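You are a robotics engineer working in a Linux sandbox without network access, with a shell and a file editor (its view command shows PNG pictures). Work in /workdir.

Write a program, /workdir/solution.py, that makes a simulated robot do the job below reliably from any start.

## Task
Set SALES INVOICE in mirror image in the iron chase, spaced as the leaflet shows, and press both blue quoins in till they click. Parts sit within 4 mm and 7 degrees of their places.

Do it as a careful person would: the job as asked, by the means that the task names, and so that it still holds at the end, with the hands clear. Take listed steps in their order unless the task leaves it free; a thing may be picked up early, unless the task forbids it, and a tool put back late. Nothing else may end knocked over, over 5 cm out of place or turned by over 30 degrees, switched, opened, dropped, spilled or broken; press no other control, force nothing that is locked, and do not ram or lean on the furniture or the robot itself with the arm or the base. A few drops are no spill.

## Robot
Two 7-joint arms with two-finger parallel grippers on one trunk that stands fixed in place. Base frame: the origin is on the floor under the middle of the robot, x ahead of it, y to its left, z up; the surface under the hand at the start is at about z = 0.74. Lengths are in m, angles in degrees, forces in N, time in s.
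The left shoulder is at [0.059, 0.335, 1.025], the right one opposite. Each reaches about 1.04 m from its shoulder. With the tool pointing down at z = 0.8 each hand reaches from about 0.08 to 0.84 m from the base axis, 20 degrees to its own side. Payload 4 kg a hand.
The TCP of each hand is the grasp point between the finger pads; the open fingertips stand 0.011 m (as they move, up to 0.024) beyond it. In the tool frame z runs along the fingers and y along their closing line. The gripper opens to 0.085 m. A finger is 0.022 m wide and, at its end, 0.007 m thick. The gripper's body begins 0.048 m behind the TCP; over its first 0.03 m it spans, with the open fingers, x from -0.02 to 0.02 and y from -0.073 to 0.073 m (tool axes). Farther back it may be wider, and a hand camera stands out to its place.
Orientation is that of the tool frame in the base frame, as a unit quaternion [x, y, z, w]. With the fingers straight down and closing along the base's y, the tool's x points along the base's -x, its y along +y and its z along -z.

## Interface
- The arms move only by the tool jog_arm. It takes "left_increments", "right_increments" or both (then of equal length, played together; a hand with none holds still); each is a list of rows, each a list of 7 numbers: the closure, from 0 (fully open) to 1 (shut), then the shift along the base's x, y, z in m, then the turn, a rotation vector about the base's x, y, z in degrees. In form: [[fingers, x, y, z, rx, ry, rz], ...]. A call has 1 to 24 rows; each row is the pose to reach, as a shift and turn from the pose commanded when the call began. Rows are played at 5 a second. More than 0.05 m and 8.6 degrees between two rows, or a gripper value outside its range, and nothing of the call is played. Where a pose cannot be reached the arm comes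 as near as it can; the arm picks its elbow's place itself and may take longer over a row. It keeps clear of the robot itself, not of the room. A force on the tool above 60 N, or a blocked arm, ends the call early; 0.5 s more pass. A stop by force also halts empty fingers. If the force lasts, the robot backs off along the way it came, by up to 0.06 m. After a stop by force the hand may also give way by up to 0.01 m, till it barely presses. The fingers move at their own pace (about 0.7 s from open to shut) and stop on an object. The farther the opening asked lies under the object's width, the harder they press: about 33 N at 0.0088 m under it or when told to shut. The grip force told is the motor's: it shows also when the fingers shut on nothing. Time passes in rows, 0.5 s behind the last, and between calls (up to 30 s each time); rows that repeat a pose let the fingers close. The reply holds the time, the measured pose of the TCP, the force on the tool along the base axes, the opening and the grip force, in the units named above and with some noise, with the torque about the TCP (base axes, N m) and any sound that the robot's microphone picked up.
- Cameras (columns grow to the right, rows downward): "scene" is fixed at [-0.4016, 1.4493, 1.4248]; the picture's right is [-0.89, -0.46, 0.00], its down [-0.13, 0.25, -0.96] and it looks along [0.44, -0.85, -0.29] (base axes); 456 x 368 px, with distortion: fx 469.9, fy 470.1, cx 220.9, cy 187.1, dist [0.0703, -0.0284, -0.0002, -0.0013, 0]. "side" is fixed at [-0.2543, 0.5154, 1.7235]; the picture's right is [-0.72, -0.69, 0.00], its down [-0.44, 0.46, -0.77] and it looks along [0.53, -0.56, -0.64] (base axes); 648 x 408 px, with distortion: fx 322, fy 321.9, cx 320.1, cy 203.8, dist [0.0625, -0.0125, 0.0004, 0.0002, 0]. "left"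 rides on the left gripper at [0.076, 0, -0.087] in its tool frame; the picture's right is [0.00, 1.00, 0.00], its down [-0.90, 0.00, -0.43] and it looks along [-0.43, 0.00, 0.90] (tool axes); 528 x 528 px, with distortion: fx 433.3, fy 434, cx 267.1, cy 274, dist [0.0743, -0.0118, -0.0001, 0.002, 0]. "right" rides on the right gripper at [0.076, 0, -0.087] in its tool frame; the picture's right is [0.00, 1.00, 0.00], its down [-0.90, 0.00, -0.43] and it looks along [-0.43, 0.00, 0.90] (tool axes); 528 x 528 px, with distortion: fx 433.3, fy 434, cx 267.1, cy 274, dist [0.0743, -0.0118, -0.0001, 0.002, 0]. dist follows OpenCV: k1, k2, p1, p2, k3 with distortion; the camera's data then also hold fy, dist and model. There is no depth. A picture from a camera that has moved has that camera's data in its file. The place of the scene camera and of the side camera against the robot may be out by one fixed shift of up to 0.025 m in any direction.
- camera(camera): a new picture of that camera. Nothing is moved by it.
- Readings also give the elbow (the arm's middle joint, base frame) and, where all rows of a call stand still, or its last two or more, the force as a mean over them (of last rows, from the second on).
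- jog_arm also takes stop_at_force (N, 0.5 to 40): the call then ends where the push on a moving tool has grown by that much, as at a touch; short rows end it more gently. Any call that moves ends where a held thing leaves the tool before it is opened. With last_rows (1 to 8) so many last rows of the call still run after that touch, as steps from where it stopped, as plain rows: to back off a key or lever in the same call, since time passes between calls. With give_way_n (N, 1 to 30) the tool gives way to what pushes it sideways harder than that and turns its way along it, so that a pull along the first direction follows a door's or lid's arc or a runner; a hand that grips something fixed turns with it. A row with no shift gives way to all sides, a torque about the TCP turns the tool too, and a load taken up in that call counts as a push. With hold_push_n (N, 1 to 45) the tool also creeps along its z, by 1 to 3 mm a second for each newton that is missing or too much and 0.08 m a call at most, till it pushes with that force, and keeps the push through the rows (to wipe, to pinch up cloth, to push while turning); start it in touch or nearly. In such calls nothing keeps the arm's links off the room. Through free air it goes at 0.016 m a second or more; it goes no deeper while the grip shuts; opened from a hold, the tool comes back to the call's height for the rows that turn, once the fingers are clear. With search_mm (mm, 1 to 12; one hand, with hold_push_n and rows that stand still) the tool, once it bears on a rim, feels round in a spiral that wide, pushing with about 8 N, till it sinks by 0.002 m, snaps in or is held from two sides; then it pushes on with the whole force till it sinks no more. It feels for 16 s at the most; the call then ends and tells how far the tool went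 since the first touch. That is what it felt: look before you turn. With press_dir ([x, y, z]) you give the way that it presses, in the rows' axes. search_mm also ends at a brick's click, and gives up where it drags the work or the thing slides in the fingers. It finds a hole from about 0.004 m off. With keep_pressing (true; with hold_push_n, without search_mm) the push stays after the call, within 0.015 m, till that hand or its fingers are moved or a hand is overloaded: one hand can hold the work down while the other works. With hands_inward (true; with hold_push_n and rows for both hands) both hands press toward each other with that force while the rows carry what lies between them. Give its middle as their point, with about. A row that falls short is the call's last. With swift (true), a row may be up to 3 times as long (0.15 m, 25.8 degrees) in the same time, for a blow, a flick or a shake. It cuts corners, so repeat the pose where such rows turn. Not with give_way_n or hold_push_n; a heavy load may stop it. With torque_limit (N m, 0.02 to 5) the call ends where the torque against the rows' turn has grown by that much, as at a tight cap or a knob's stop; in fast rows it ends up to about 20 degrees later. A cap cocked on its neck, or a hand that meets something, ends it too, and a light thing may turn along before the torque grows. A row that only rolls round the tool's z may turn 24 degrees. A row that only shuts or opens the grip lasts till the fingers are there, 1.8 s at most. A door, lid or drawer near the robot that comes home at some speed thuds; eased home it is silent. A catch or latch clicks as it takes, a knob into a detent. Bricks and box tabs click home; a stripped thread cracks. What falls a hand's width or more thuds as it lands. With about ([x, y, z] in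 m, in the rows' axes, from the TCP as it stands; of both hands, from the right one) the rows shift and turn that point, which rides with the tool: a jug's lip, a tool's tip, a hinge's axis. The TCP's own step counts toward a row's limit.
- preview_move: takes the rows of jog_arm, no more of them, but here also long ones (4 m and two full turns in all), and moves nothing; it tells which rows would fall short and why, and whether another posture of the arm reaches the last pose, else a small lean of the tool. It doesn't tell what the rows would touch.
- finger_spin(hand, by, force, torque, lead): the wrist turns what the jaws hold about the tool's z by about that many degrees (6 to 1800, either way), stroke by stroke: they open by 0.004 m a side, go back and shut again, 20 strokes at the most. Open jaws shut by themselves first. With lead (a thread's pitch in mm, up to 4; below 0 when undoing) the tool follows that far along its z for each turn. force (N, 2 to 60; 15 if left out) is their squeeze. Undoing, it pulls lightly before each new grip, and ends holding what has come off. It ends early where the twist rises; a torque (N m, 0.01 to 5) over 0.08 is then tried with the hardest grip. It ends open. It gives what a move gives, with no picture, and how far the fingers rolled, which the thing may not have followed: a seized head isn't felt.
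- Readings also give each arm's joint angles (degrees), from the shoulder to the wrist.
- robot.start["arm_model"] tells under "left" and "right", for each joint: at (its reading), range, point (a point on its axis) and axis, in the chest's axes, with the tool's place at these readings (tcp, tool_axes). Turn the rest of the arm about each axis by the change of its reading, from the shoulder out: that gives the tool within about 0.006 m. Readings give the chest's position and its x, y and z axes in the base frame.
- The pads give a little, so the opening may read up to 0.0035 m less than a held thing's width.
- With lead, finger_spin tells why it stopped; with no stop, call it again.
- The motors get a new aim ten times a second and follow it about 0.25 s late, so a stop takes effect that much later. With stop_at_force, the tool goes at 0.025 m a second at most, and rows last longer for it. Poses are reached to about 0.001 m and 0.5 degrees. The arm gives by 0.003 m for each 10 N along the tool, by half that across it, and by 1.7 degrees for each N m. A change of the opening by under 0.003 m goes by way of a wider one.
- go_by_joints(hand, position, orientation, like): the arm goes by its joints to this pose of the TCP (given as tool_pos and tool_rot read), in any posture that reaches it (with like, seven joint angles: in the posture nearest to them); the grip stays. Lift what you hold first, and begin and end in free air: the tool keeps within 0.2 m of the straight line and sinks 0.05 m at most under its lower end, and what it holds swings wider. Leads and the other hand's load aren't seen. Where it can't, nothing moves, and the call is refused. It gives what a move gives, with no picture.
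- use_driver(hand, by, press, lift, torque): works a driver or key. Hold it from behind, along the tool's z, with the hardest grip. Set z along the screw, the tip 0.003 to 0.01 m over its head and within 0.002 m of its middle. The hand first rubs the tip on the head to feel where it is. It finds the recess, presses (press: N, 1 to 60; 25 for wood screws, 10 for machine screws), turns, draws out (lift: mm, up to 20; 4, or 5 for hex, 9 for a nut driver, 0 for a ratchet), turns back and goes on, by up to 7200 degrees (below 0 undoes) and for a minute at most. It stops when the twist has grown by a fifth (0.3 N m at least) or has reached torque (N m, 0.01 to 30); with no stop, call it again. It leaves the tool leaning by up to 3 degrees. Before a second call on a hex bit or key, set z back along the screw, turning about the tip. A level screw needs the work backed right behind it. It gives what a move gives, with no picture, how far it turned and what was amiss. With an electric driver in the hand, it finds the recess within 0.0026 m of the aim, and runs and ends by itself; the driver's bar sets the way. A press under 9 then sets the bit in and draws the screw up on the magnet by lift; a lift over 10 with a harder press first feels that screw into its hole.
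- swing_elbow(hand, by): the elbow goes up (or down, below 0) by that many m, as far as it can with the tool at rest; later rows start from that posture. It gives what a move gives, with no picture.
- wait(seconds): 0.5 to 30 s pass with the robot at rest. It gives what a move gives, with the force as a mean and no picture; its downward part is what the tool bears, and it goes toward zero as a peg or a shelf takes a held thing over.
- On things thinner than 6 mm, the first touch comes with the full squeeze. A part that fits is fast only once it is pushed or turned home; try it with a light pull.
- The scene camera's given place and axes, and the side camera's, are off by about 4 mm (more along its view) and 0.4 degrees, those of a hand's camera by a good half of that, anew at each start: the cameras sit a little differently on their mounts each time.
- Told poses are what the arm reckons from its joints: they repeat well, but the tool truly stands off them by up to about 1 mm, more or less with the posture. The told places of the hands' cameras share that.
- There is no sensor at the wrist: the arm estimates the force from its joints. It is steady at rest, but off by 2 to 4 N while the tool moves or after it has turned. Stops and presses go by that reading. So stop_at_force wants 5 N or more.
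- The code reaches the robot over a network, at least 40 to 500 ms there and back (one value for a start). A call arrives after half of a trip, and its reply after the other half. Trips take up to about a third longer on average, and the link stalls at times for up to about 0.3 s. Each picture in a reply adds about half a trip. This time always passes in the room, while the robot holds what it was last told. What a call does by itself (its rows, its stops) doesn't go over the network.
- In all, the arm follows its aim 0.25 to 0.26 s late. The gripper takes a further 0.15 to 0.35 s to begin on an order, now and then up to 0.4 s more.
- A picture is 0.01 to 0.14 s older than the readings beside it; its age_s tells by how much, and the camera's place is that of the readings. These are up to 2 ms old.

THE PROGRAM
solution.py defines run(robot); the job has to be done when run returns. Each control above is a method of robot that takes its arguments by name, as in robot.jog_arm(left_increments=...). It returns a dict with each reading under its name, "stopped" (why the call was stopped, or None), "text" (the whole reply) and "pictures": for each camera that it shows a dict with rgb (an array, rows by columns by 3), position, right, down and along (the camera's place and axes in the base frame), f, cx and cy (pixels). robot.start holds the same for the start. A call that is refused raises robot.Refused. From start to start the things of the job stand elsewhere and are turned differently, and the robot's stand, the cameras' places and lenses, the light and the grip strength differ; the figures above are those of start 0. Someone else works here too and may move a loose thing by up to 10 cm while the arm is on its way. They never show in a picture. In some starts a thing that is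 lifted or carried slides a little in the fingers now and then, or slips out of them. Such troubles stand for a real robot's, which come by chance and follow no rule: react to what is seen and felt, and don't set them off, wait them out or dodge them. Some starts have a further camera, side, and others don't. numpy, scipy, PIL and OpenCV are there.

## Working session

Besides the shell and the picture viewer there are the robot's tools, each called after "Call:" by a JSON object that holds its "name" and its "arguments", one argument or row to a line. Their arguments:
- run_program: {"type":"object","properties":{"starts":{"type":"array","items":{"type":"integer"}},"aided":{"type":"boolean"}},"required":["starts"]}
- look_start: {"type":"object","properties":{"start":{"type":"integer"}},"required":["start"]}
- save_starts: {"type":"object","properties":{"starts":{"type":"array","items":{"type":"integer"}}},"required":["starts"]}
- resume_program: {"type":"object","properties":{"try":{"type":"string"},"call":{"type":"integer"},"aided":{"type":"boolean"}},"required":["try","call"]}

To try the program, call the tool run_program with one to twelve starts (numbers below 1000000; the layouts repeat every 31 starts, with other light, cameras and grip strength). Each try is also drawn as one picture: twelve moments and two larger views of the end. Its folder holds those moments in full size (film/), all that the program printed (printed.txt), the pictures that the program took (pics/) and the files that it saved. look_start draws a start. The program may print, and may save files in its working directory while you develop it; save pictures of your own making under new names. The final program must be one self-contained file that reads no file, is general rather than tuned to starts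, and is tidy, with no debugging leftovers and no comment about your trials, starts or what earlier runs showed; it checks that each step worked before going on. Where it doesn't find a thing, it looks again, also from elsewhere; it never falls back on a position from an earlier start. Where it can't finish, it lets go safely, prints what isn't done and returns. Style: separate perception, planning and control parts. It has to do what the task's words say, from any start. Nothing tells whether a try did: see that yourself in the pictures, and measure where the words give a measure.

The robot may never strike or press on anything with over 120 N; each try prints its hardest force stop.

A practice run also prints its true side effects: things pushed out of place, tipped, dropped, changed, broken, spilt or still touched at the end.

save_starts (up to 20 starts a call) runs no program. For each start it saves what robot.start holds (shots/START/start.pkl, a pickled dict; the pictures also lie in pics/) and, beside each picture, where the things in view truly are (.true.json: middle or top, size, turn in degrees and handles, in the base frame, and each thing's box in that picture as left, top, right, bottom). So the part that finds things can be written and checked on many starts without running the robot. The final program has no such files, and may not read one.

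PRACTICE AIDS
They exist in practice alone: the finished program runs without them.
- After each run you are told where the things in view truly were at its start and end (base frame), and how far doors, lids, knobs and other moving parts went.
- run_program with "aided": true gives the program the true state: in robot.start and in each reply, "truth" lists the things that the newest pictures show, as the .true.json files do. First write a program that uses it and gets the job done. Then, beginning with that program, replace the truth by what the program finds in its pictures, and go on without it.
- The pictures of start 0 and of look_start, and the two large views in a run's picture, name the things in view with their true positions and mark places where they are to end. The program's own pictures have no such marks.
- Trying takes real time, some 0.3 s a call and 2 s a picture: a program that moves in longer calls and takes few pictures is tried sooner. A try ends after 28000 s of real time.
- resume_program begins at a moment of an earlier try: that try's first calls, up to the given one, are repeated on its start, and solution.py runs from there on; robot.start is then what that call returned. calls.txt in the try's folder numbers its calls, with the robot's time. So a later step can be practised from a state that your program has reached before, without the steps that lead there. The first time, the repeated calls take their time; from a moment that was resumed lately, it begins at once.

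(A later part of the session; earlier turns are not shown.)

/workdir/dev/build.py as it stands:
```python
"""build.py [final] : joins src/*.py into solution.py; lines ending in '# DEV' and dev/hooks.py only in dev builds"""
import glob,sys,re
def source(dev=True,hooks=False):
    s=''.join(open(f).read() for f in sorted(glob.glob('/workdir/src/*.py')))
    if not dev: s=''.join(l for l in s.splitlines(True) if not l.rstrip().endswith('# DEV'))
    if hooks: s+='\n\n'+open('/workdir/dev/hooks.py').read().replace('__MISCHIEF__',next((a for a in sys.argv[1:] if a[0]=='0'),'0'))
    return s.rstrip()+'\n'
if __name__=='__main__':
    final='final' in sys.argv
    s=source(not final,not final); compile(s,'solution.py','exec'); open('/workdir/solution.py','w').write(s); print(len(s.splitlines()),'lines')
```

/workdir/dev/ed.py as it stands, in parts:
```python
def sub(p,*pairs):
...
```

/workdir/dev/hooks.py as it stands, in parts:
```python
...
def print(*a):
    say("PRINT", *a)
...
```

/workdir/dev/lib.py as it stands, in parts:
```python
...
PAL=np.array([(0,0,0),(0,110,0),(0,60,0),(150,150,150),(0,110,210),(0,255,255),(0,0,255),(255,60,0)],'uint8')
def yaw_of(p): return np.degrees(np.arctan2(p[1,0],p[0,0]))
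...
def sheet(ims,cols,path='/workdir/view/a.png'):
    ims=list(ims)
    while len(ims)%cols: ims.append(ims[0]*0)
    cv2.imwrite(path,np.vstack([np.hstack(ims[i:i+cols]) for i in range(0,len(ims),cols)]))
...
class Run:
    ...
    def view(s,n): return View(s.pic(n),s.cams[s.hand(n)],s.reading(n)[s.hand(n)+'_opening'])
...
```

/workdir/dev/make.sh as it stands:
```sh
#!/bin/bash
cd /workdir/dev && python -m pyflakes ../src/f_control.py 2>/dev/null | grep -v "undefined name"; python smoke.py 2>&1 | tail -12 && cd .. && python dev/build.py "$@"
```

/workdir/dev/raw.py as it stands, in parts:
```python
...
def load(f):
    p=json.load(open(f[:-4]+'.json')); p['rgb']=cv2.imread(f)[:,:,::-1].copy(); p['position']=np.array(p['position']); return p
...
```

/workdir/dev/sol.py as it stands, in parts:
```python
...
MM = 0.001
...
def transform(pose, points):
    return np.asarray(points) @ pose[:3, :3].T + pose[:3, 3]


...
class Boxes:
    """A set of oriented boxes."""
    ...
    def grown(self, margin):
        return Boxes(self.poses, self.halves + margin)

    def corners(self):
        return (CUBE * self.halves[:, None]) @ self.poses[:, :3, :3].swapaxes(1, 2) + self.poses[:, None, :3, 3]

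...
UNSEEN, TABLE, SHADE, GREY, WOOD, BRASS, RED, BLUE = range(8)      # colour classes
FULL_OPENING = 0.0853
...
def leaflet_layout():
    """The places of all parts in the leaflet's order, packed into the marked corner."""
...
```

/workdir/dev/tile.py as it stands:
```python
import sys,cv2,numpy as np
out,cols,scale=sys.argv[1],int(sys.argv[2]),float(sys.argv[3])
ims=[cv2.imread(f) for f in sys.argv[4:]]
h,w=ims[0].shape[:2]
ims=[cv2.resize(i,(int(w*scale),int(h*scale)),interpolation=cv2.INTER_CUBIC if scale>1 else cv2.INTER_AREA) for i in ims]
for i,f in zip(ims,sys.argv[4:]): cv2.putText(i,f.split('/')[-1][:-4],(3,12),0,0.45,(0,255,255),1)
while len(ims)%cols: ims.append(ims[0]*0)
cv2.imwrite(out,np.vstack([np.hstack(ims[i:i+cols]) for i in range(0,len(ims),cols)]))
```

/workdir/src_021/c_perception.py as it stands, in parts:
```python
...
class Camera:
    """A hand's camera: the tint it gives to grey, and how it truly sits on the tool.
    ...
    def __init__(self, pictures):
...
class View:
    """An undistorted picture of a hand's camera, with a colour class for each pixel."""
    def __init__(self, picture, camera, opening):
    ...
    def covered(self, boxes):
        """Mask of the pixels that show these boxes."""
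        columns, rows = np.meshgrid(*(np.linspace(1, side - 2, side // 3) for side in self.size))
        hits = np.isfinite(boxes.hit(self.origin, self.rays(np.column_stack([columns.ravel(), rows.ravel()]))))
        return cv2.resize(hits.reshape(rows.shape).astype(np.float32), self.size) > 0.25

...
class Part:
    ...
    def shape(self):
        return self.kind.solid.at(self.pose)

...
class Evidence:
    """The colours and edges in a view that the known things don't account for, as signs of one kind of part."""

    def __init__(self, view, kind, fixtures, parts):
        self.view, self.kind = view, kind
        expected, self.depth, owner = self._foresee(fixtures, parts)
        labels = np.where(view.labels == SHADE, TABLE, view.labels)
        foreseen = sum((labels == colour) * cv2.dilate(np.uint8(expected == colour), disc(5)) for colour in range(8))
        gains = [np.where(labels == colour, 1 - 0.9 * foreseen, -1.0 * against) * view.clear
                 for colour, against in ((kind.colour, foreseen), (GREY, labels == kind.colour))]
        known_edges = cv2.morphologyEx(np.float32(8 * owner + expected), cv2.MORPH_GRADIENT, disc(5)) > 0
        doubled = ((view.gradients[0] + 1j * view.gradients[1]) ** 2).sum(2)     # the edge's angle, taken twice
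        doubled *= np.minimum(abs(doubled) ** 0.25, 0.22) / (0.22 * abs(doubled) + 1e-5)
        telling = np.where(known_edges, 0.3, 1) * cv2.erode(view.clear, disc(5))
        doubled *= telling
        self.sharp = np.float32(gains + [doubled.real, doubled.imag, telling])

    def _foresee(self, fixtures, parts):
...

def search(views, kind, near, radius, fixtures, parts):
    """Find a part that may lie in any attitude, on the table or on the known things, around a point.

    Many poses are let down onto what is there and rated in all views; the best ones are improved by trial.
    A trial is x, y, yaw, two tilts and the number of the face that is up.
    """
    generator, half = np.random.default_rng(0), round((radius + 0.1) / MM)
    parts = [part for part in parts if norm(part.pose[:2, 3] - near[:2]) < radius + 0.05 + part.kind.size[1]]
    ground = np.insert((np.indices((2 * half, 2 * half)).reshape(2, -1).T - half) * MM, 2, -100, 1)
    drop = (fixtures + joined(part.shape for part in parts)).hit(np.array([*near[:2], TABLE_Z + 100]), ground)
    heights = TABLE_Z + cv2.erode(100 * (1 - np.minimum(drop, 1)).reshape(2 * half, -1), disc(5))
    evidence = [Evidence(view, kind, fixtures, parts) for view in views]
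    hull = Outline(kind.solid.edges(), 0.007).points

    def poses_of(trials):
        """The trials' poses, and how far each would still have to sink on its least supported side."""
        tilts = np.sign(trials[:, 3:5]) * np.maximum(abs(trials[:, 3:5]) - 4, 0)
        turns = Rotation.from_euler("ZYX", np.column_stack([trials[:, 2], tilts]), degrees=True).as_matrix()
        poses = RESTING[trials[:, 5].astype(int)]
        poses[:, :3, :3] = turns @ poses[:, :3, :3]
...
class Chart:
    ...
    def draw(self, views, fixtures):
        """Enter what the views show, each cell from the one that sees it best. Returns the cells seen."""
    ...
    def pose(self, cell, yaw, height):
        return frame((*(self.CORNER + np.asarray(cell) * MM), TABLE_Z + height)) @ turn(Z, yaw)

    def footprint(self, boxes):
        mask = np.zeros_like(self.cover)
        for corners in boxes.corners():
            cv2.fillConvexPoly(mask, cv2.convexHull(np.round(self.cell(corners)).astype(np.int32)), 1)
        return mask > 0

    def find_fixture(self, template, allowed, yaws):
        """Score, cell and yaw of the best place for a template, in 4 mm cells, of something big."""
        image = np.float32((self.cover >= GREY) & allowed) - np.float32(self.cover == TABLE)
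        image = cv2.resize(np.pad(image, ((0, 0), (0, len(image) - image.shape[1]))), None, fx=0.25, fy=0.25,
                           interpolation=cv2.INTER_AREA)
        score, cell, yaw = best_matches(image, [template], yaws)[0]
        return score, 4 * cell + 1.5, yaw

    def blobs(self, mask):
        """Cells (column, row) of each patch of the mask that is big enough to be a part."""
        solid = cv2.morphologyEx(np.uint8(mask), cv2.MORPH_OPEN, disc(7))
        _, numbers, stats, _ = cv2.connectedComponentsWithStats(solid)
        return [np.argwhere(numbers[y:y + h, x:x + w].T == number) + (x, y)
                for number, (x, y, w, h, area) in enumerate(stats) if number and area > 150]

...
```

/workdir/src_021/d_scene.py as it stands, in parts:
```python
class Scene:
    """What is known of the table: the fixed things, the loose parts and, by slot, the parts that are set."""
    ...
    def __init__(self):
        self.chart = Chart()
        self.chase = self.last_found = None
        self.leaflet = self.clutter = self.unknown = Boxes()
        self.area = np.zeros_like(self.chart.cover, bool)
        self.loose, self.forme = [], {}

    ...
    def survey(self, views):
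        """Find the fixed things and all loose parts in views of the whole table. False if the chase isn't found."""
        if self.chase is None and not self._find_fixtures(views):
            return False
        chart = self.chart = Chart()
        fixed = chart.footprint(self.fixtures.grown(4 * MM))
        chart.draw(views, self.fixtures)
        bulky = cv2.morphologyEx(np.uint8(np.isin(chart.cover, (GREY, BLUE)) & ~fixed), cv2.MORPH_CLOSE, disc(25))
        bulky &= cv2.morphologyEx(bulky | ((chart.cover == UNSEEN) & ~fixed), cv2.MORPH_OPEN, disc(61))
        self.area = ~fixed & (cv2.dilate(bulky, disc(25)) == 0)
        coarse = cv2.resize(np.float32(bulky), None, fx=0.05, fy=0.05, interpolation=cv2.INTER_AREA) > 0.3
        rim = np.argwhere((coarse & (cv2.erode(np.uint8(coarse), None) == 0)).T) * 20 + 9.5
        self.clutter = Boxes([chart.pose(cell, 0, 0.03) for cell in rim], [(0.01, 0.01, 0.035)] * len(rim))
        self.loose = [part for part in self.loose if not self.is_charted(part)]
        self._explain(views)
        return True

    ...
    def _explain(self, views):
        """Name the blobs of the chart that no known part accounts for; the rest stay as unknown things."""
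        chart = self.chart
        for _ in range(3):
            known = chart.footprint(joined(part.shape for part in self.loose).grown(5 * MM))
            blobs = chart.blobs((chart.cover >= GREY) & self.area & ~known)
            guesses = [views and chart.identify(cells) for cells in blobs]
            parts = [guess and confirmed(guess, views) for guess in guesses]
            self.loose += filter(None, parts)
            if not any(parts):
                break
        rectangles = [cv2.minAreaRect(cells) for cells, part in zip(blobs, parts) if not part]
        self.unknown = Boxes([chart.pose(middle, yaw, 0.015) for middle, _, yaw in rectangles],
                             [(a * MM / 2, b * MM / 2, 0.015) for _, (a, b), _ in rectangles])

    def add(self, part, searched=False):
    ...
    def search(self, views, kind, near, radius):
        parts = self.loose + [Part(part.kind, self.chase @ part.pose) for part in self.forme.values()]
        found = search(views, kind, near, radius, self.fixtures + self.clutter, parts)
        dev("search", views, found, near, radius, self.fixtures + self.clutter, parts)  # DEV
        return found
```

Call:
{"name": "run_program", "arguments": {
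  "starts": [25,26,27,28,29,30],
  "aided": false
}}

```text
start 25: the program ran to its end; ended at 915 s after 462 calls; force stops 0; side effects: none; picture: runs/021_start25/film.png
truly, at the start (base frame, m): letter s block middle [0.845, 0.185, 0.752], turned -21.0 degrees; letter a block middle [0.851, 0.259, 0.752], turned -96.0 degrees; letter l block middle [0.431, -0.052, 0.752], turned -57.0 degrees; letter e block middle [0.374, 0.075, 0.752], turned -10.0 degrees; letter s block middle [0.724, 0.32, 0.752], turned 110.0 degrees; letter i block middle [0.39, 0.258, 0.752], turned -26.0 degrees; letter n block middle [0.673, 0.118, 0.752], turned 139.0 degrees; letter v block middle [0.644, 0.229, 0.752], turned -26.0 degrees; letter o block middle [0.534, 0.128, 0.752], turned 152.0 degrees; letter i block middle [0.586, 0.398, 0.752], turned 2.0 degrees; letter c block middle [0.486, 0.043, 0.752], turned 139.0 degrees; letter e block middle [0.44, 0.192, 0.752], turned 162.0 degrees; lead spacer middle [0.67, -0.436, 0.749], turned 137.0 degrees; lead spacer middle [0.53, -0.337, 0.749], turned 141.0 degrees; long spacing stick middle [0.605, -0.534, 0.749], turned -27.0 degrees; long spacing stick middle [0.762, -0.239, 0.749], turned -102.0 degrees
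truly, at the end (base frame, m): letter s block middle [0.682, -0.104, 0.764], turned -90.0 degrees; letter a block middle [0.682, -0.08, 0.764], turned -90.0 degrees; letter l block middle [0.682, -0.057, 0.764], turned -90.0 degrees; letter e block middle [0.682, -0.038, 0.764], turned -90.0 degrees; letter s block middle [0.682, -0.017, 0.764], turned -90.0 degrees; letter i block middle [0.635, -0.129, 0.764], turned 90.0 degrees; letter n block middle [0.635, -0.107, 0.764], turned -90.0 degrees; letter v block middle [0.635, -0.08, 0.764], turned -90.0 degrees; letter o block middle [0.635, -0.055, 0.764], turned -90.0 degrees; letter i block middle [0.635, -0.036, 0.764], turned -90.0 degrees; letter c block middle [0.635, -0.018, 0.764], turned -90.0 degrees; letter e block middle [0.635, 0.003, 0.764], turned -90.0 degrees; lead spacer middle [0.682, -0.125, 0.761], turned -90.0 degrees; lead spacer middle [0.682, 0.004, 0.761], turned -90.0 degrees; long spacing stick middle [0.707, -0.061, 0.761], turned -90.0 degrees; long spacing stick middle [0.609, -0.061, 0.761], turned 90.0 degrees
Setback: the red side stick slipped out of the fingers
Setback: the short quoin slipped out of the fingers

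start 26: the program ran to its end; ended at 740 s after 411 calls; force stops 0; side effects: none; picture: runs/021_start26/film.png
truly, at the start (base frame, m): letter s block middle [0.536, 0.36, 0.752], turned -95.0 degrees; letter a block middle [0.802, 0.462, 0.752], turned -32.0 degrees; letter l block middle [0.637, 0.32, 0.752], turned 61.0 degrees; letter e block middle [0.517, 0.565, 0.752], turned -134.0 degrees; letter s block middle [0.709, 0.313, 0.752], turned 167.0 degrees; letter i block middle [0.444, 0.552, 0.752], turned 158.0 degrees; letter n block middle [0.631, 0.51, 0.752], turned -139.0 degrees; letter v block middle [0.787, 0.195, 0.752], turned -116.0 degrees; letter o block middle [0.691, 0.374, 0.752], turned 38.0 degrees; letter i block middle [0.477, 0.274, 0.752], turned -140.0 degrees; letter c block middle [0.607, 0.442, 0.752], turned -98.0 degrees; letter e block middle [0.803, 0.37, 0.752], turned 169.0 degrees; lead spacer middle [0.772, -0.287, 0.749], turned -82.0 degrees; lead spacer middle [0.694, -0.065, 0.749], turned -57.0 degrees; long spacing stick middle [0.474, 0.013, 0.749], turned -105.0 degrees; long spacing stick middle [0.78, 0.056, 0.749], turned 94.0 degrees
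truly, at the end (base frame, m): letter s block middle [0.682, 0.183, 0.764], turned -90.0 degrees; letter a block middle [0.682, 0.12, 0.764], turned -90.0 degrees; letter l block middle [0.682, 0.143, 0.764], turned -90.0 degrees; letter e block middle [0.682, 0.162, 0.764], turned -90.0 degrees; letter s block middle [0.682, 0.096, 0.764], turned -90.0 degrees; letter i block middle [0.635, 0.072, 0.764], turned -90.0 degrees; letter n block middle [0.635, 0.093, 0.764], turned -90.0 degrees; letter v block middle [0.635, 0.12, 0.764], turned -90.0 degrees; letter o block middle [0.635, 0.145, 0.764], turned 90.0 degrees; letter i block middle [0.635, 0.163, 0.764], turned 90.0 degrees; letter c block middle [0.635, 0.181, 0.764], turned -90.0 degrees; letter e block middle [0.635, 0.203, 0.764], turned -90.0 degrees; lead spacer middle [0.682, 0.075, 0.761], turned -90.0 degrees; lead spacer middle [0.682, 0.203, 0.761], turned 90.0 degrees; long spacing stick middle [0.707, 0.138, 0.761], turned 90.0 degrees; long spacing stick middle [0.609, 0.138, 0.761], turned 90.0 degrees
Setback: the letter A was not between the fingers

start 27: the program ran to its end; ended at 962 s after 471 calls; force stops 0; side effects: none; picture: runs/021_start27/film.png
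truly, at the start (base frame, m): letter s block middle [0.445, 0.015, 0.752], turned -140.0 degrees; letter a block middle [0.469, 0.186, 0.752], turned -101.0 degrees; letter l block middle [0.606, 0.336, 0.752], turned 147.0 degrees; letter e block middle [0.585, 0.134, 0.752], turned -89.0 degrees; letter s block middle [0.566, 0.393, 0.752], turned -103.0 degrees; letter i block middle [0.522, 0.285, 0.752], turned 4.0 degrees; letter n block middle [0.786, 0.13, 0.752], turned 102.0 degrees; letter v block middle [0.714, 0.192, 0.752], turned 155.0 degrees; letter o block middle [0.638, 0.259, 0.752], turned -6.0 degrees; letter i block middle [0.505, 0.051, 0.752], turned -23.0 degrees; letter c block middle [0.8, 0.266, 0.752], turned -88.0 degrees; letter e block middle [0.502, -0.01, 0.752], turned 68.0 degrees; lead spacer middle [0.547, -0.398, 0.749], turned -91.0 degrees; lead spacer middle [0.701, -0.257, 0.749], turned -70.0 degrees; long spacing stick middle [0.523, -0.347, 0.749], turned 11.0 degrees; long spacing stick middle [0.424, -0.215, 0.749], turned -118.0 degrees
truly, at the end (base frame, m): letter s block middle [0.682, -0.104, 0.764], turned -90.0 degrees; letter a block middle [0.682, -0.08, 0.764], turned -90.0 degrees; letter l block middle [0.682, -0.057, 0.764], turned -90.0 degrees; letter e block middle [0.682, -0.038, 0.764], turned -90.0 degrees; letter s block middle [0.682, -0.017, 0.764], turned -90.0 degrees; letter i block middle [0.635, -0.128, 0.764], turned 90.0 degrees; letter n block middle [0.635, -0.107, 0.764], turned -90.0 degrees; letter v block middle [0.635, -0.08, 0.764], turned -90.0 degrees; letter o block middle [0.635, -0.055, 0.764], turned -90.0 degrees; letter i block middle [0.635, -0.036, 0.764], turned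 90.0 degrees; letter c block middle [0.635, -0.018, 0.764], turned -90.0 degrees; letter e block middle [0.635, 0.003, 0.764], turned -90.0 degrees; lead spacer middle [0.682, -0.126, 0.761], turned -90.0 degrees; lead spacer middle [0.682, 0.004, 0.761], turned 90.0 degrees; long spacing stick middle [0.609, -0.061, 0.761], turned -90.0 degrees; long spacing stick middle [0.707, -0.061, 0.761], turned 90.0 degrees
Setback: the lead spacer slipped out of the fingers
Setback: the lead spacer slipped out of the fingers
Setback: the hand didn't get through
Setback: the red side stick slipped out of the fingers

start 28: the program ran to its end; ended at 954 s after 468 calls; force stops 0; side effects: none; picture: runs/021_start28/film.png
truly, at the start (base frame, m): letter s block middle [0.422, 0.036, 0.752], turned 93.0 degrees; letter a block middle [0.715, 0.022, 0.752], turned 62.0 degrees; letter l block middle [0.784, -0.038, 0.752], turned 92.0 degrees; letter e block middle [0.393, -0.057, 0.752], turned 13.0 degrees; letter s block middle [0.45, 0.269, 0.752], turned -61.0 degrees; letter i block middle [0.598, -0.009, 0.752], turned -84.0 degrees; letter n block middle [0.673, 0.161, 0.752], turned 168.0 degrees; letter v block middle [0.684, 0.222, 0.752], turned 72.0 degrees; letter o block middle [0.35, 0.118, 0.752], turned 23.0 degrees; letter i block middle [0.485, -0.167, 0.752], turned 48.0 degrees; letter c block middle [0.747, 0.306, 0.752], turned 117.0 degrees; letter e block middle [0.526, -0.005, 0.752], turned -6.0 degrees; lead spacer middle [0.787, -0.188, 0.749], turned -155.0 degrees; lead spacer middle [0.463, -0.283, 0.749], turned 93.0 degrees; long spacing stick middle [0.748, -0.588, 0.749], turned -179.0 degrees; long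 spacing stick middle [0.565, -0.42, 0.749], turned -156.0 degrees
truly, at the end (base frame, m): letter s block middle [0.682, -0.117, 0.764], turned -90.0 degrees; letter a block middle [0.682, -0.18, 0.764], turned -90.0 degrees; letter l block middle [0.682, -0.157, 0.764], turned -90.0 degrees; letter e block middle [0.635, -0.097, 0.764], turned -90.0 degrees; letter s block middle [0.682, -0.204, 0.764], turned -90.0 degrees; letter i block middle [0.635, -0.228, 0.764], turned 90.0 degrees; letter n block middle [0.635, -0.207, 0.764], turned -90.0 degrees; letter v block middle [0.635, -0.18, 0.764], turned -90.0 degrees; letter o block middle [0.635, -0.155, 0.764], turned 90.0 degrees; letter i block middle [0.635, -0.137, 0.764], turned 90.0 degrees; letter c block middle [0.635, -0.118, 0.764], turned -90.0 degrees; letter e block middle [0.682, -0.138, 0.764], turned -90.0 degrees; lead spacer middle [0.682, -0.225, 0.761], turned 90.0 degrees; lead spacer middle [0.682, -0.096, 0.761], turned -90.0 degrees; long spacing stick middle [0.609, -0.161, 0.761], turned 90.0 degrees; long spacing stick middle [0.707, -0.161, 0.761], turned 90.0 degrees
Setback: the lead spacer is no longer where it was
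Setback: the lead spacer was not between the fingers
Setback: the lead spacer was not between the fingers
Setback: the lead spacer was not between the fingers
solution.py:861: RuntimeWarning: Mean of empty slice.
  return part.stands_on(TABLE_Z) and self.area[self.chart.footprint(part.shape)].mean() > 0.9
  ret = ret.dtype.type(ret / rcount)

start 29: the program ran to its end; ended at 911 s after 435 calls; force stops 0; side effects: none; picture: runs/021_start29/film.png
truly, at the start (base frame, m): letter s block middle [0.544, 0.006, 0.752], turned -32.0 degrees; letter a block middle [0.764, -0.005, 0.752], turned 117.0 degrees; letter l block middle [0.727, 0.209, 0.752], turned 39.0 degrees; letter e block middle [0.432, -0.082, 0.752], turned -123.0 degrees; letter s block middle [0.622, 0.037, 0.752], turned 158.0 degrees; letter i block middle [0.755, 0.065, 0.752], turned -145.0 degrees; letter n block middle [0.755, 0.12, 0.752], turned 10.0 degrees; letter v block middle [0.667, 0.191, 0.752], turned 104.0 degrees; letter o block middle [0.579, 0.208, 0.752], turned 105.0 degrees; letter i block middle [0.683, -0.001, 0.752], turned 80.0 degrees; letter c block middle [0.462, 0.278, 0.752], turned 66.0 degrees; letter e block middle [0.762, 0.283, 0.752], turned 56.0 degrees; lead spacer middle [0.486, -0.192, 0.749], turned 28.0 degrees; lead spacer middle [0.5, -0.454, 0.749], turned 78.0 degrees; long spacing stick middle [0.503, -0.539, 0.749], turned -27.0 degrees; long spacing stick middle [0.515, -0.625, 0.749], turned 174.0 degrees
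truly, at the end (base frame, m): letter s block middle [0.682, -0.204, 0.764], turned -90.0 degrees; letter a block middle [0.682, -0.18, 0.764], turned -90.0 degrees; letter l block middle [0.682, -0.157, 0.764], turned -90.0 degrees; letter e block middle [0.682, -0.138, 0.764], turned -90.0 degrees; letter s block middle [0.682, -0.117, 0.764], turned -90.0 degrees; letter i block middle [0.635, -0.228, 0.764], turned -90.0 degrees; letter n block middle [0.635, -0.207, 0.764], turned -90.0 degrees; letter v block middle [0.635, -0.18, 0.764], turned -90.0 degrees; letter o block middle [0.635, -0.155, 0.764], turned 90.0 degrees; letter i block middle [0.635, -0.137, 0.764], turned -90.0 degrees; letter c block middle [0.635, -0.119, 0.764], turned -90.0 degrees; letter e block middle [0.635, -0.097, 0.764], turned -90.0 degrees; lead spacer middle [0.682, -0.225, 0.761], turned -90.0 degrees; lead spacer middle [0.682, -0.097, 0.761], turned -90.0 degrees; long spacing stick middle [0.609, -0.162, 0.761], turned -90.0 degrees; long spacing stick middle [0.707, -0.162, 0.761], turned 90.0 degrees

start 30: the program ran to its end; ended at 947 s after 492 calls; force stops 0; side effects: none; picture: runs/021_start30/film.png
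truly, at the start (base frame, m): letter s block middle [0.58, 0.149, 0.752], turned 74.0 degrees; letter a block middle [0.681, 0.331, 0.752], turned -162.0 degrees; letter l block middle [0.7, 0.202, 0.752], turned -50.0 degrees; letter e block middle [0.546, -0.135, 0.752], turned -96.0 degrees; letter s block middle [0.39, 0.254, 0.752], turned 28.0 degrees; letter i block middle [0.538, 0.323, 0.752], turned -152.0 degrees; letter n block middle [0.772, 0.274, 0.752], turned 37.0 degrees; letter v block middle [0.822, 0.213, 0.752], turned 176.0 degrees; letter o block middle [0.619, 0.367, 0.752], turned 152.0 degrees; letter i block middle [0.764, 0.148, 0.752], turned -173.0 degrees; letter c block middle [0.837, 0.348, 0.752], turned -73.0 degrees; letter e block middle [0.552, -0.043, 0.752], turned 62.0 degrees; lead spacer middle [0.612, -0.225, 0.749], turned -64.0 degrees; lead spacer middle [0.627, -0.364, 0.749], turned 117.0 degrees; long spacing stick middle [0.433, 0.025, 0.749], turned 36.0 degrees; long spacing stick middle [0.496, -0.262, 0.749], turned -28.0 degrees
truly, at the end (base frame, m): letter s block middle [0.732, 0.033, 0.764], turned -90.0 degrees; letter a block middle [0.732, -0.03, 0.764], turned -90.0 degrees; letter l block middle [0.732, -0.007, 0.764], turned -90.0 degrees; letter e block middle [0.685, 0.053, 0.764], turned -90.0 degrees; letter s block middle [0.732, -0.054, 0.764], turned -90.0 degrees; letter i block middle [0.685, 0.014, 0.764], turned 90.0 degrees; letter n block middle [0.685, -0.057, 0.764], turned -90.0 degrees; letter v block middle [0.685, -0.03, 0.764], turned -90.0 degrees; letter o block middle [0.685, -0.005, 0.764], turned -90.0 degrees; letter i block middle [0.685, -0.078, 0.764], turned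 -90.0 degrees; letter c block middle [0.685, 0.032, 0.764], turned -90.0 degrees; letter e block middle [0.732, 0.012, 0.764], turned -90.0 degrees; lead spacer middle [0.732, -0.076, 0.761], turned -90.0 degrees; lead spacer middle [0.732, 0.054, 0.761], turned -90.0 degrees; long spacing stick middle [0.757, -0.011, 0.761], turned -90.0 degrees; long spacing stick middle [0.659, -0.011, 0.761], turned -90.0 degrees
Setback: the short quoin slipped out of the fingers
```

```bash
cd /workdir; python dev/tile.py view/b.png 3 0.9 $(for s in 25 26 27 28 29 30; do ls runs/021_start$s/pics/*.png | tail -1; done); python dev/tile.py view/a.png 7 0.5 $(ls runs/021_start28/pics/*.png | grep -v /000_ | sed -n 19,60p)
```

```text
(no output)
```

View /workdir/view/b.png

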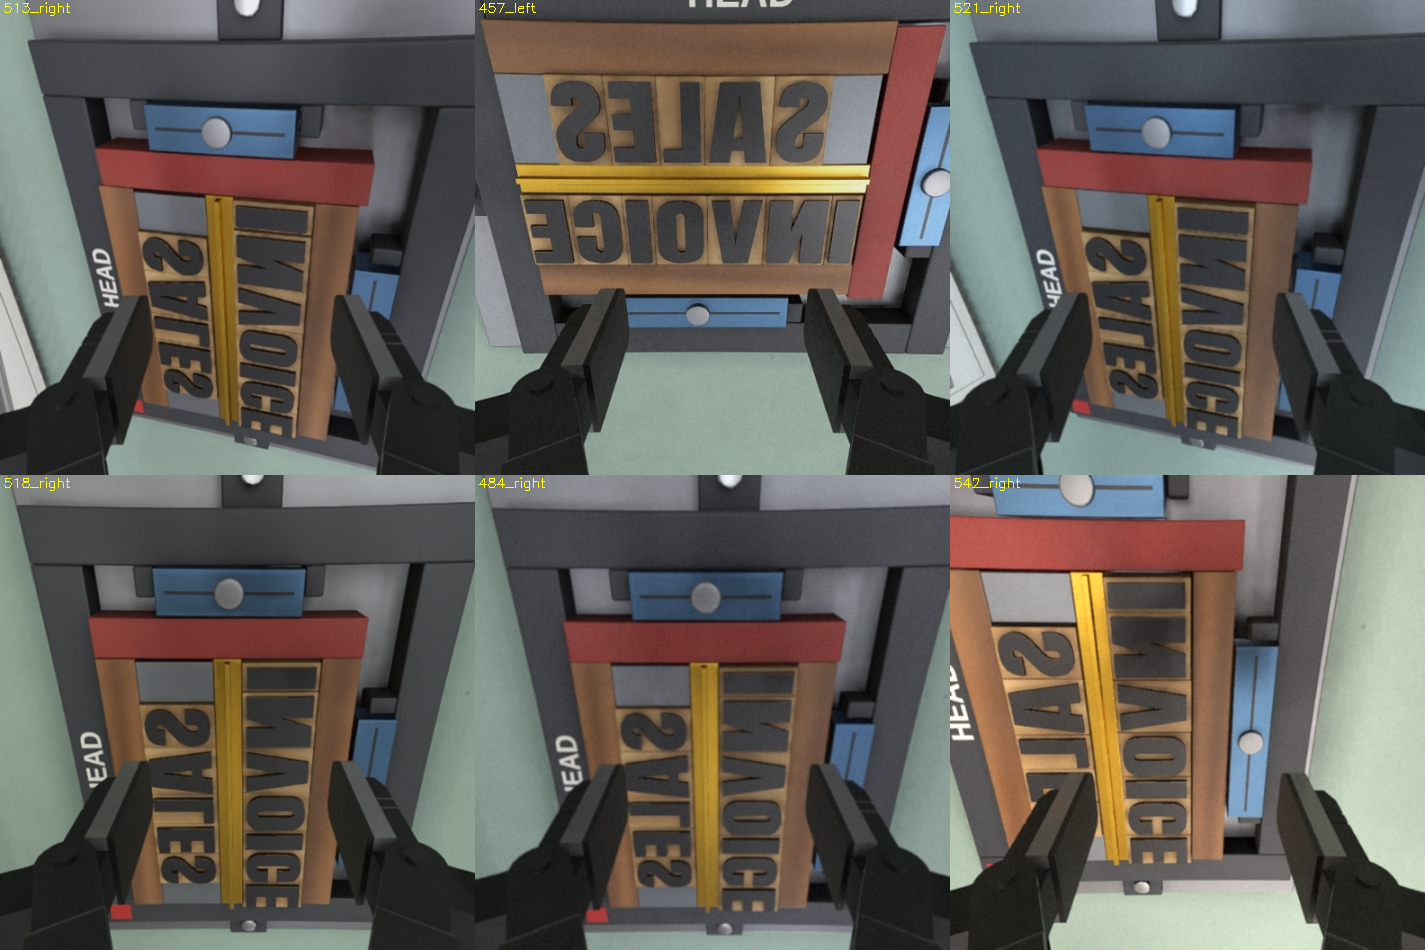

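View /workdir/view/a.png

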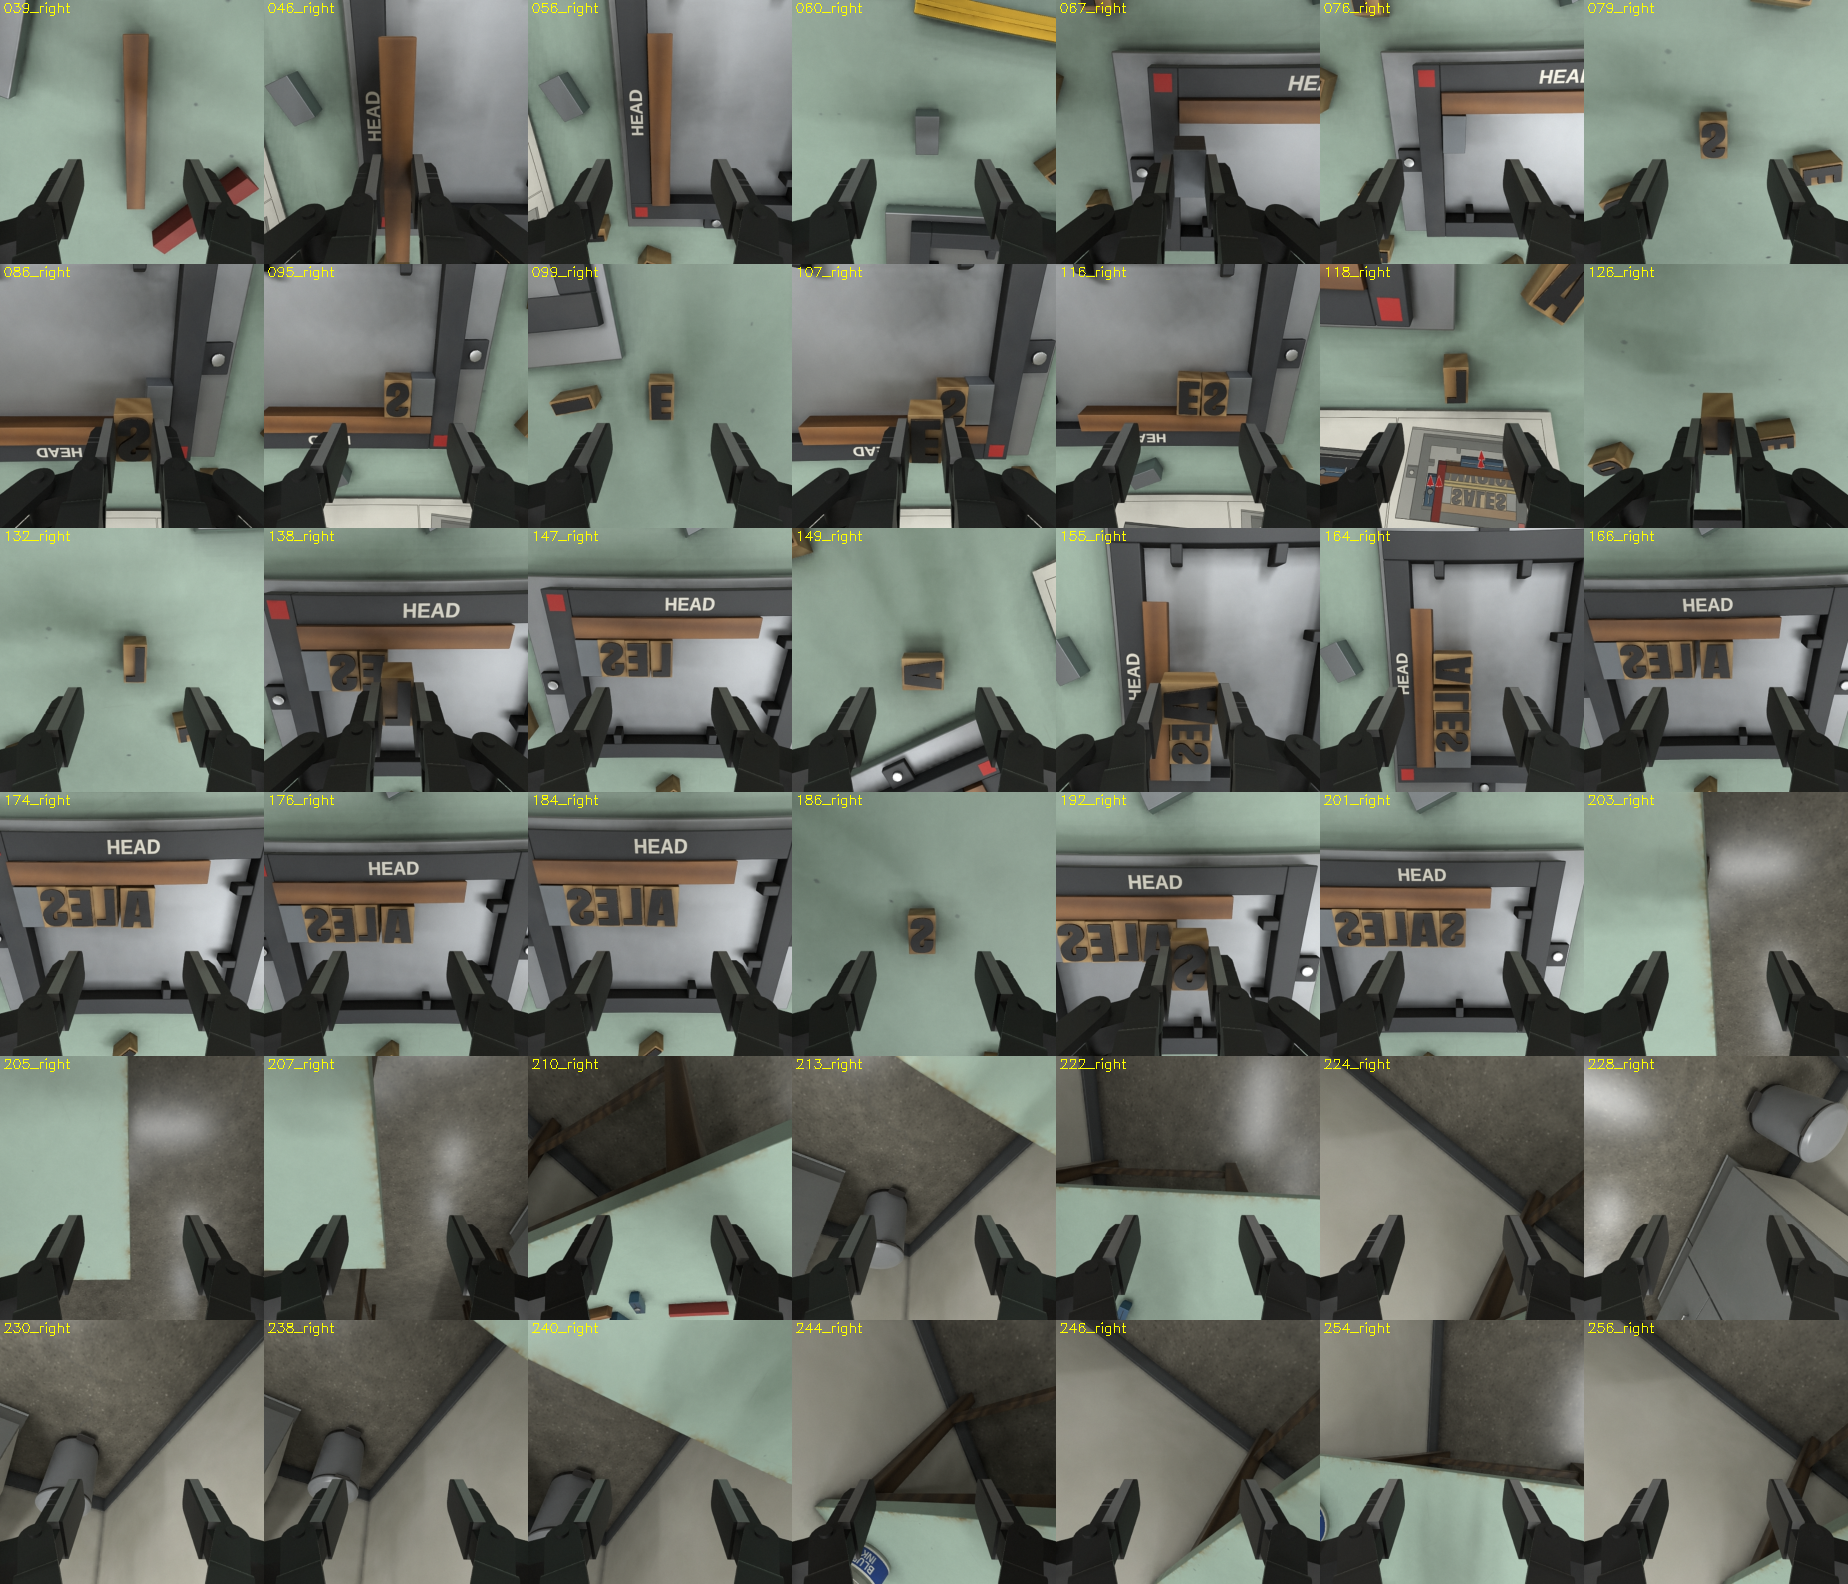

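```bash
cd /workdir/dev; python - <<'EOF'
from ed import sub
sub('/workdir/src/c_perception.py',
('''    def __init__(self, view, kind, fixtures, parts):
''','''    def __init__(self, view, kind, table, fixtures, parts):
'''),
('''        self.sharp = np.float32(gains + [doubled.real, doubled.imag, telling])
''','''        self.sharp = np.float32(gains + [doubled.real, doubled.imag, telling]) * view.covered(table)
'''),
('''def search(views, kind, near, radius, fixtures, parts):''','''def search(views, kind, near, radius, table, fixtures, parts):'''),
('''Evidence(view, kind, fixtures, parts)''','''Evidence(view, kind, table, fixtures, parts)'''),
('''    def find_fixture(self''','''    def boxes_round(self, blobs, height):
        """The smallest upright box round each set of cells."""
        rectangles = [cv2.minAreaRect(cells) for cells in blobs]
        return Boxes([self.pose(middle, yaw, height / 2) for middle, _, yaw in rectangles],
                     [(a * MM / 2, b * MM / 2, height / 2) for _, (a, b), _ in rectangles])

    def find_fixture(self'''))
sub('/workdir/src/d_scene.py',
('''        self.leaflet = self.clutter = self.unknown = Boxes()
''','''        self.table = self.leaflet = self.clutter = self.unknown = Boxes()
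'''),
('''        chart.draw(views, self.fixtures)
        bulky =''','''        chart.draw(views, self.fixtures)
        self.table = chart.boxes_round([max(chart.blobs((chart.cover == TABLE) | fixed), key=len)], MM)
        bulky ='''),
('''        self.area = ~fixed & (cv2''','''        self.area = chart.footprint(self.table.grown(-0.025)) & ~fixed & (cv2'''),
('''        rectangles = [cv2.minAreaRect(cells) for cells, part in zip(blobs, parts) if not part]
        self.unknown = Boxes([chart.pose(middle, yaw, 0.015) for middle, _, yaw in rectangles],
                             [(a * MM / 2, b * MM / 2, 0.015) for _, (a, b), _ in rectangles])
''','''        self.unknown = chart.boxes_round([cells for cells, part in zip(blobs, parts) if not part], 0.03)
'''),
('''found = search(views, kind, near, radius, self.fixtures''','''found = search(views, kind, near, radius, self.table, self.fixtures'''))
EOF
cat > tab.py <<'EOF'
from raw import *
need=Counter(s.kind.name for s in leaflet_layout()); ims=[]
for d in sorted(sum((glob.glob('/workdir/runs/%s*'%p) for p in sys.argv[2:]),[])):
    F=sorted(f for f in glob.glob(d+'/pics/*.png') if '/000_' not in f)[:16]
    P={h:[load(f) for f in F if h in f] for h in ('left','right')}; C={h:Camera(P[h]) for h in P}
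    sc=Scene(); sc.survey([View(p,C[h],FULL_OPENING) for h in P for p in P[h]])
    got=Counter(p.kind.name for p in sc.loose); c=sc.table.corners()[0]
    edge=min((sc.table.halves[0,:2]-abs(transform(inv(sc.table.poses[0]),p.shape.corners().reshape(-1,3))[:,:2])).min() for p in sc.loose)
    print(d[-11:],'x',c[:,0].min().round(2),c[:,0].max().round(2),'y',c[:,1].min().round(2),c[:,1].max().round(2),'yaw',round((yaw_of(sc.table.poses[0])+45)%90-45,1),'edge',round(edge,3),'miss',dict(need-got),'extra',dict(got-need),'unk',len(sc.unknown),flush=True)
    im=PAL[sc.chart.cover]; im[~sc.area]//=2; ims.append(cv2.resize(im,None,fx=0.3,fy=0.3,interpolation=cv2.INTER_AREA))
sheet(ims[-12:],6,sys.argv[1])
EOF
python -c "import lib"; export OMP_NUM_THREADS=1 OPENBLAS_NUM_THREADS=1; (python tab.py ../view/a.png 018 021 020_start[467] & python tab.py ../view/b.png 016 017; wait) | sort
```

```text
016_start10 x 0.2 1.03 y -0.73 0.57 yaw 0.0 edge 0.16 miss {} extra {} unk 0
016_start15 x 0.23 1.08 y -0.68 0.62 yaw 0.0 edge 0.107 miss {} extra {} unk 1
016_start19 x 0.2 1.04 y -0.68 0.62 yaw 0.0 edge 0.166 miss {} extra {} unk 0
016_start34 x 0.24 1.09 y -0.83 0.47 yaw 0.1 edge 0.095 miss {} extra {} unk 0
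016_start35 x 0.18 1.04 y -0.63 0.67 yaw 0.0 edge 0.111 miss {'letter L': 1} extra {} unk 1
016_start45 x 0.2 1.04 y -0.63 0.67 yaw -0.1 edge 0.068 miss {} extra {} unk 0
016_start47 x 0.2 1.04 y -0.68 0.62 yaw 0.0 edge 0.128 miss {'letter L': 1} extra {} unk 1
016_start49 x 0.2 1.04 y -0.63 0.67 yaw 0.0 edge 0.094 miss {'letter I': 1, 'letter O': 1} extra {} unk 3
017_start15 x 0.23 1.08 y -0.68 0.62 yaw 0.0 edge 0.106 miss {} extra {} unk 1
017_start38 x 0.2 1.04 y -0.73 0.57 yaw -0.1 edge 0.129 miss {} extra {} unk 0
017_start39 x 0.2 1.04 y -0.68 0.63 yaw -0.2 edge 0.101 miss {} extra {} unk 0
017_start41 x 0.2 1.16 y -0.73 0.57 yaw 0.0 edge 0.158 miss {} extra {} unk 2
017_start42 x 0.2 1.04 y -0.63 0.67 yaw 0.0 edge 0.141 miss {} extra {} unk 0
017_start44 x 0.25 1.09 y -0.63 0.67 yaw 0.0 edge 0.125 miss {} extra {} unk 0
017_start47 x 0.2 1.04 y -0.68 0.62 yaw 0.0 edge 0.128 miss {} extra {} unk 0
017_start48 x 0.2 1.04 y -0.73 0.57 yaw 0.0 edge 0.096 miss {} extra {} unk 0
018_start20 x 0.2 1.04 y -0.78 0.52 yaw -0.0 edge 0.093 miss {'letter N': 1} extra {} unk 1
018_start21 x 0.2 1.03 y -0.68 0.62 yaw 0.0 edge 0.169 miss {} extra {} unk 0
018_start22 x 0.23 1.08 y -0.78 0.52 yaw 0.0 edge 0.156 miss {} extra {} unk 0
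018_start23 x 0.25 1.08 y -0.83 0.47 yaw 0.0 edge 0.102 miss {} extra {} unk 0
018_start24 x 0.2 1.04 y -0.73 0.57 yaw 0.0 edge 0.145 miss {'letter I': 1} extra {} unk 1
020_start44 x 0.25 1.08 y -0.63 0.67 yaw 0.0 edge 0.125 miss {} extra {} unk 0
020_start66 x 0.2 1.04 y -0.63 0.67 yaw 0.0 edge 0.093 miss {} extra {} unk 0
020_start72 x 0.2 1.04 y -0.73 0.57 yaw -0.1 edge 0.158 miss {} extra {} unk 0
021_start25 x 0.2 1.04 y -0.73 0.57 yaw 0.0 edge 0.153 miss {} extra {} unk 0
021_start26 x 0.2 1.04 y -0.53 0.76 yaw -0.1 edge 0.144 miss {'letter I': 1} extra {'letter L': 1} unk 0
021_start27 x 0.2 1.04 y -0.73 0.57 yaw 0.0 edge 0.131 miss {} extra {} unk 0
021_start28 x 0.19 1.04 y -0.83 0.47 yaw -0.2 edge 0.134 miss {} extra {} unk 0
021_start29 x 0.2 1.04 y -0.83 0.47 yaw -0.2 edge 0.17 miss {'letter I': 1} extra {'letter L': 1} unk 0
021_start30 x 0.24 1.09 y -0.68 0.62 yaw 0.1 edge 0.122 miss {} extra {} unk 0
```

View /workdir/view/a.png

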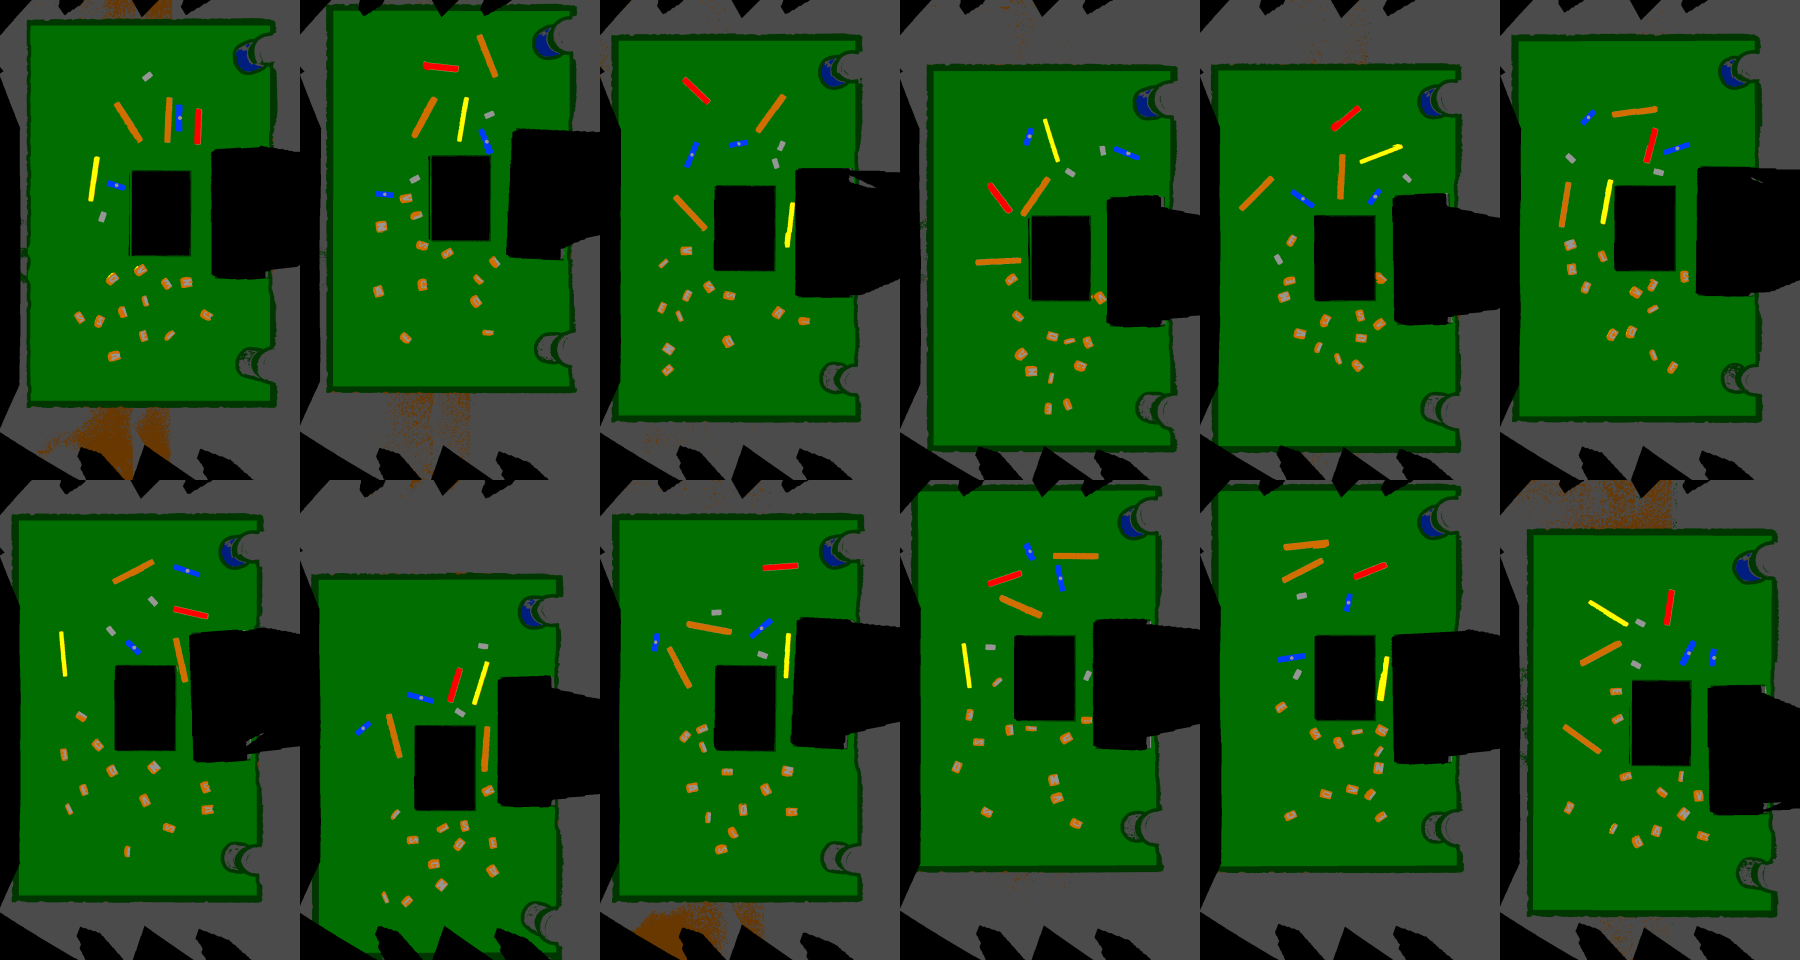

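```bash
cd /workdir; dev/make.sh final; awk 'length>120{print FILENAME":"FNR": "length}' solution.py; grep -n "dev(\|DEV\|debug\|open(\|pickle\|truth" solution.py; cp solution.py solution_022.py; cp -r src src_022
```

```text
smoke ok
1811 lines
```

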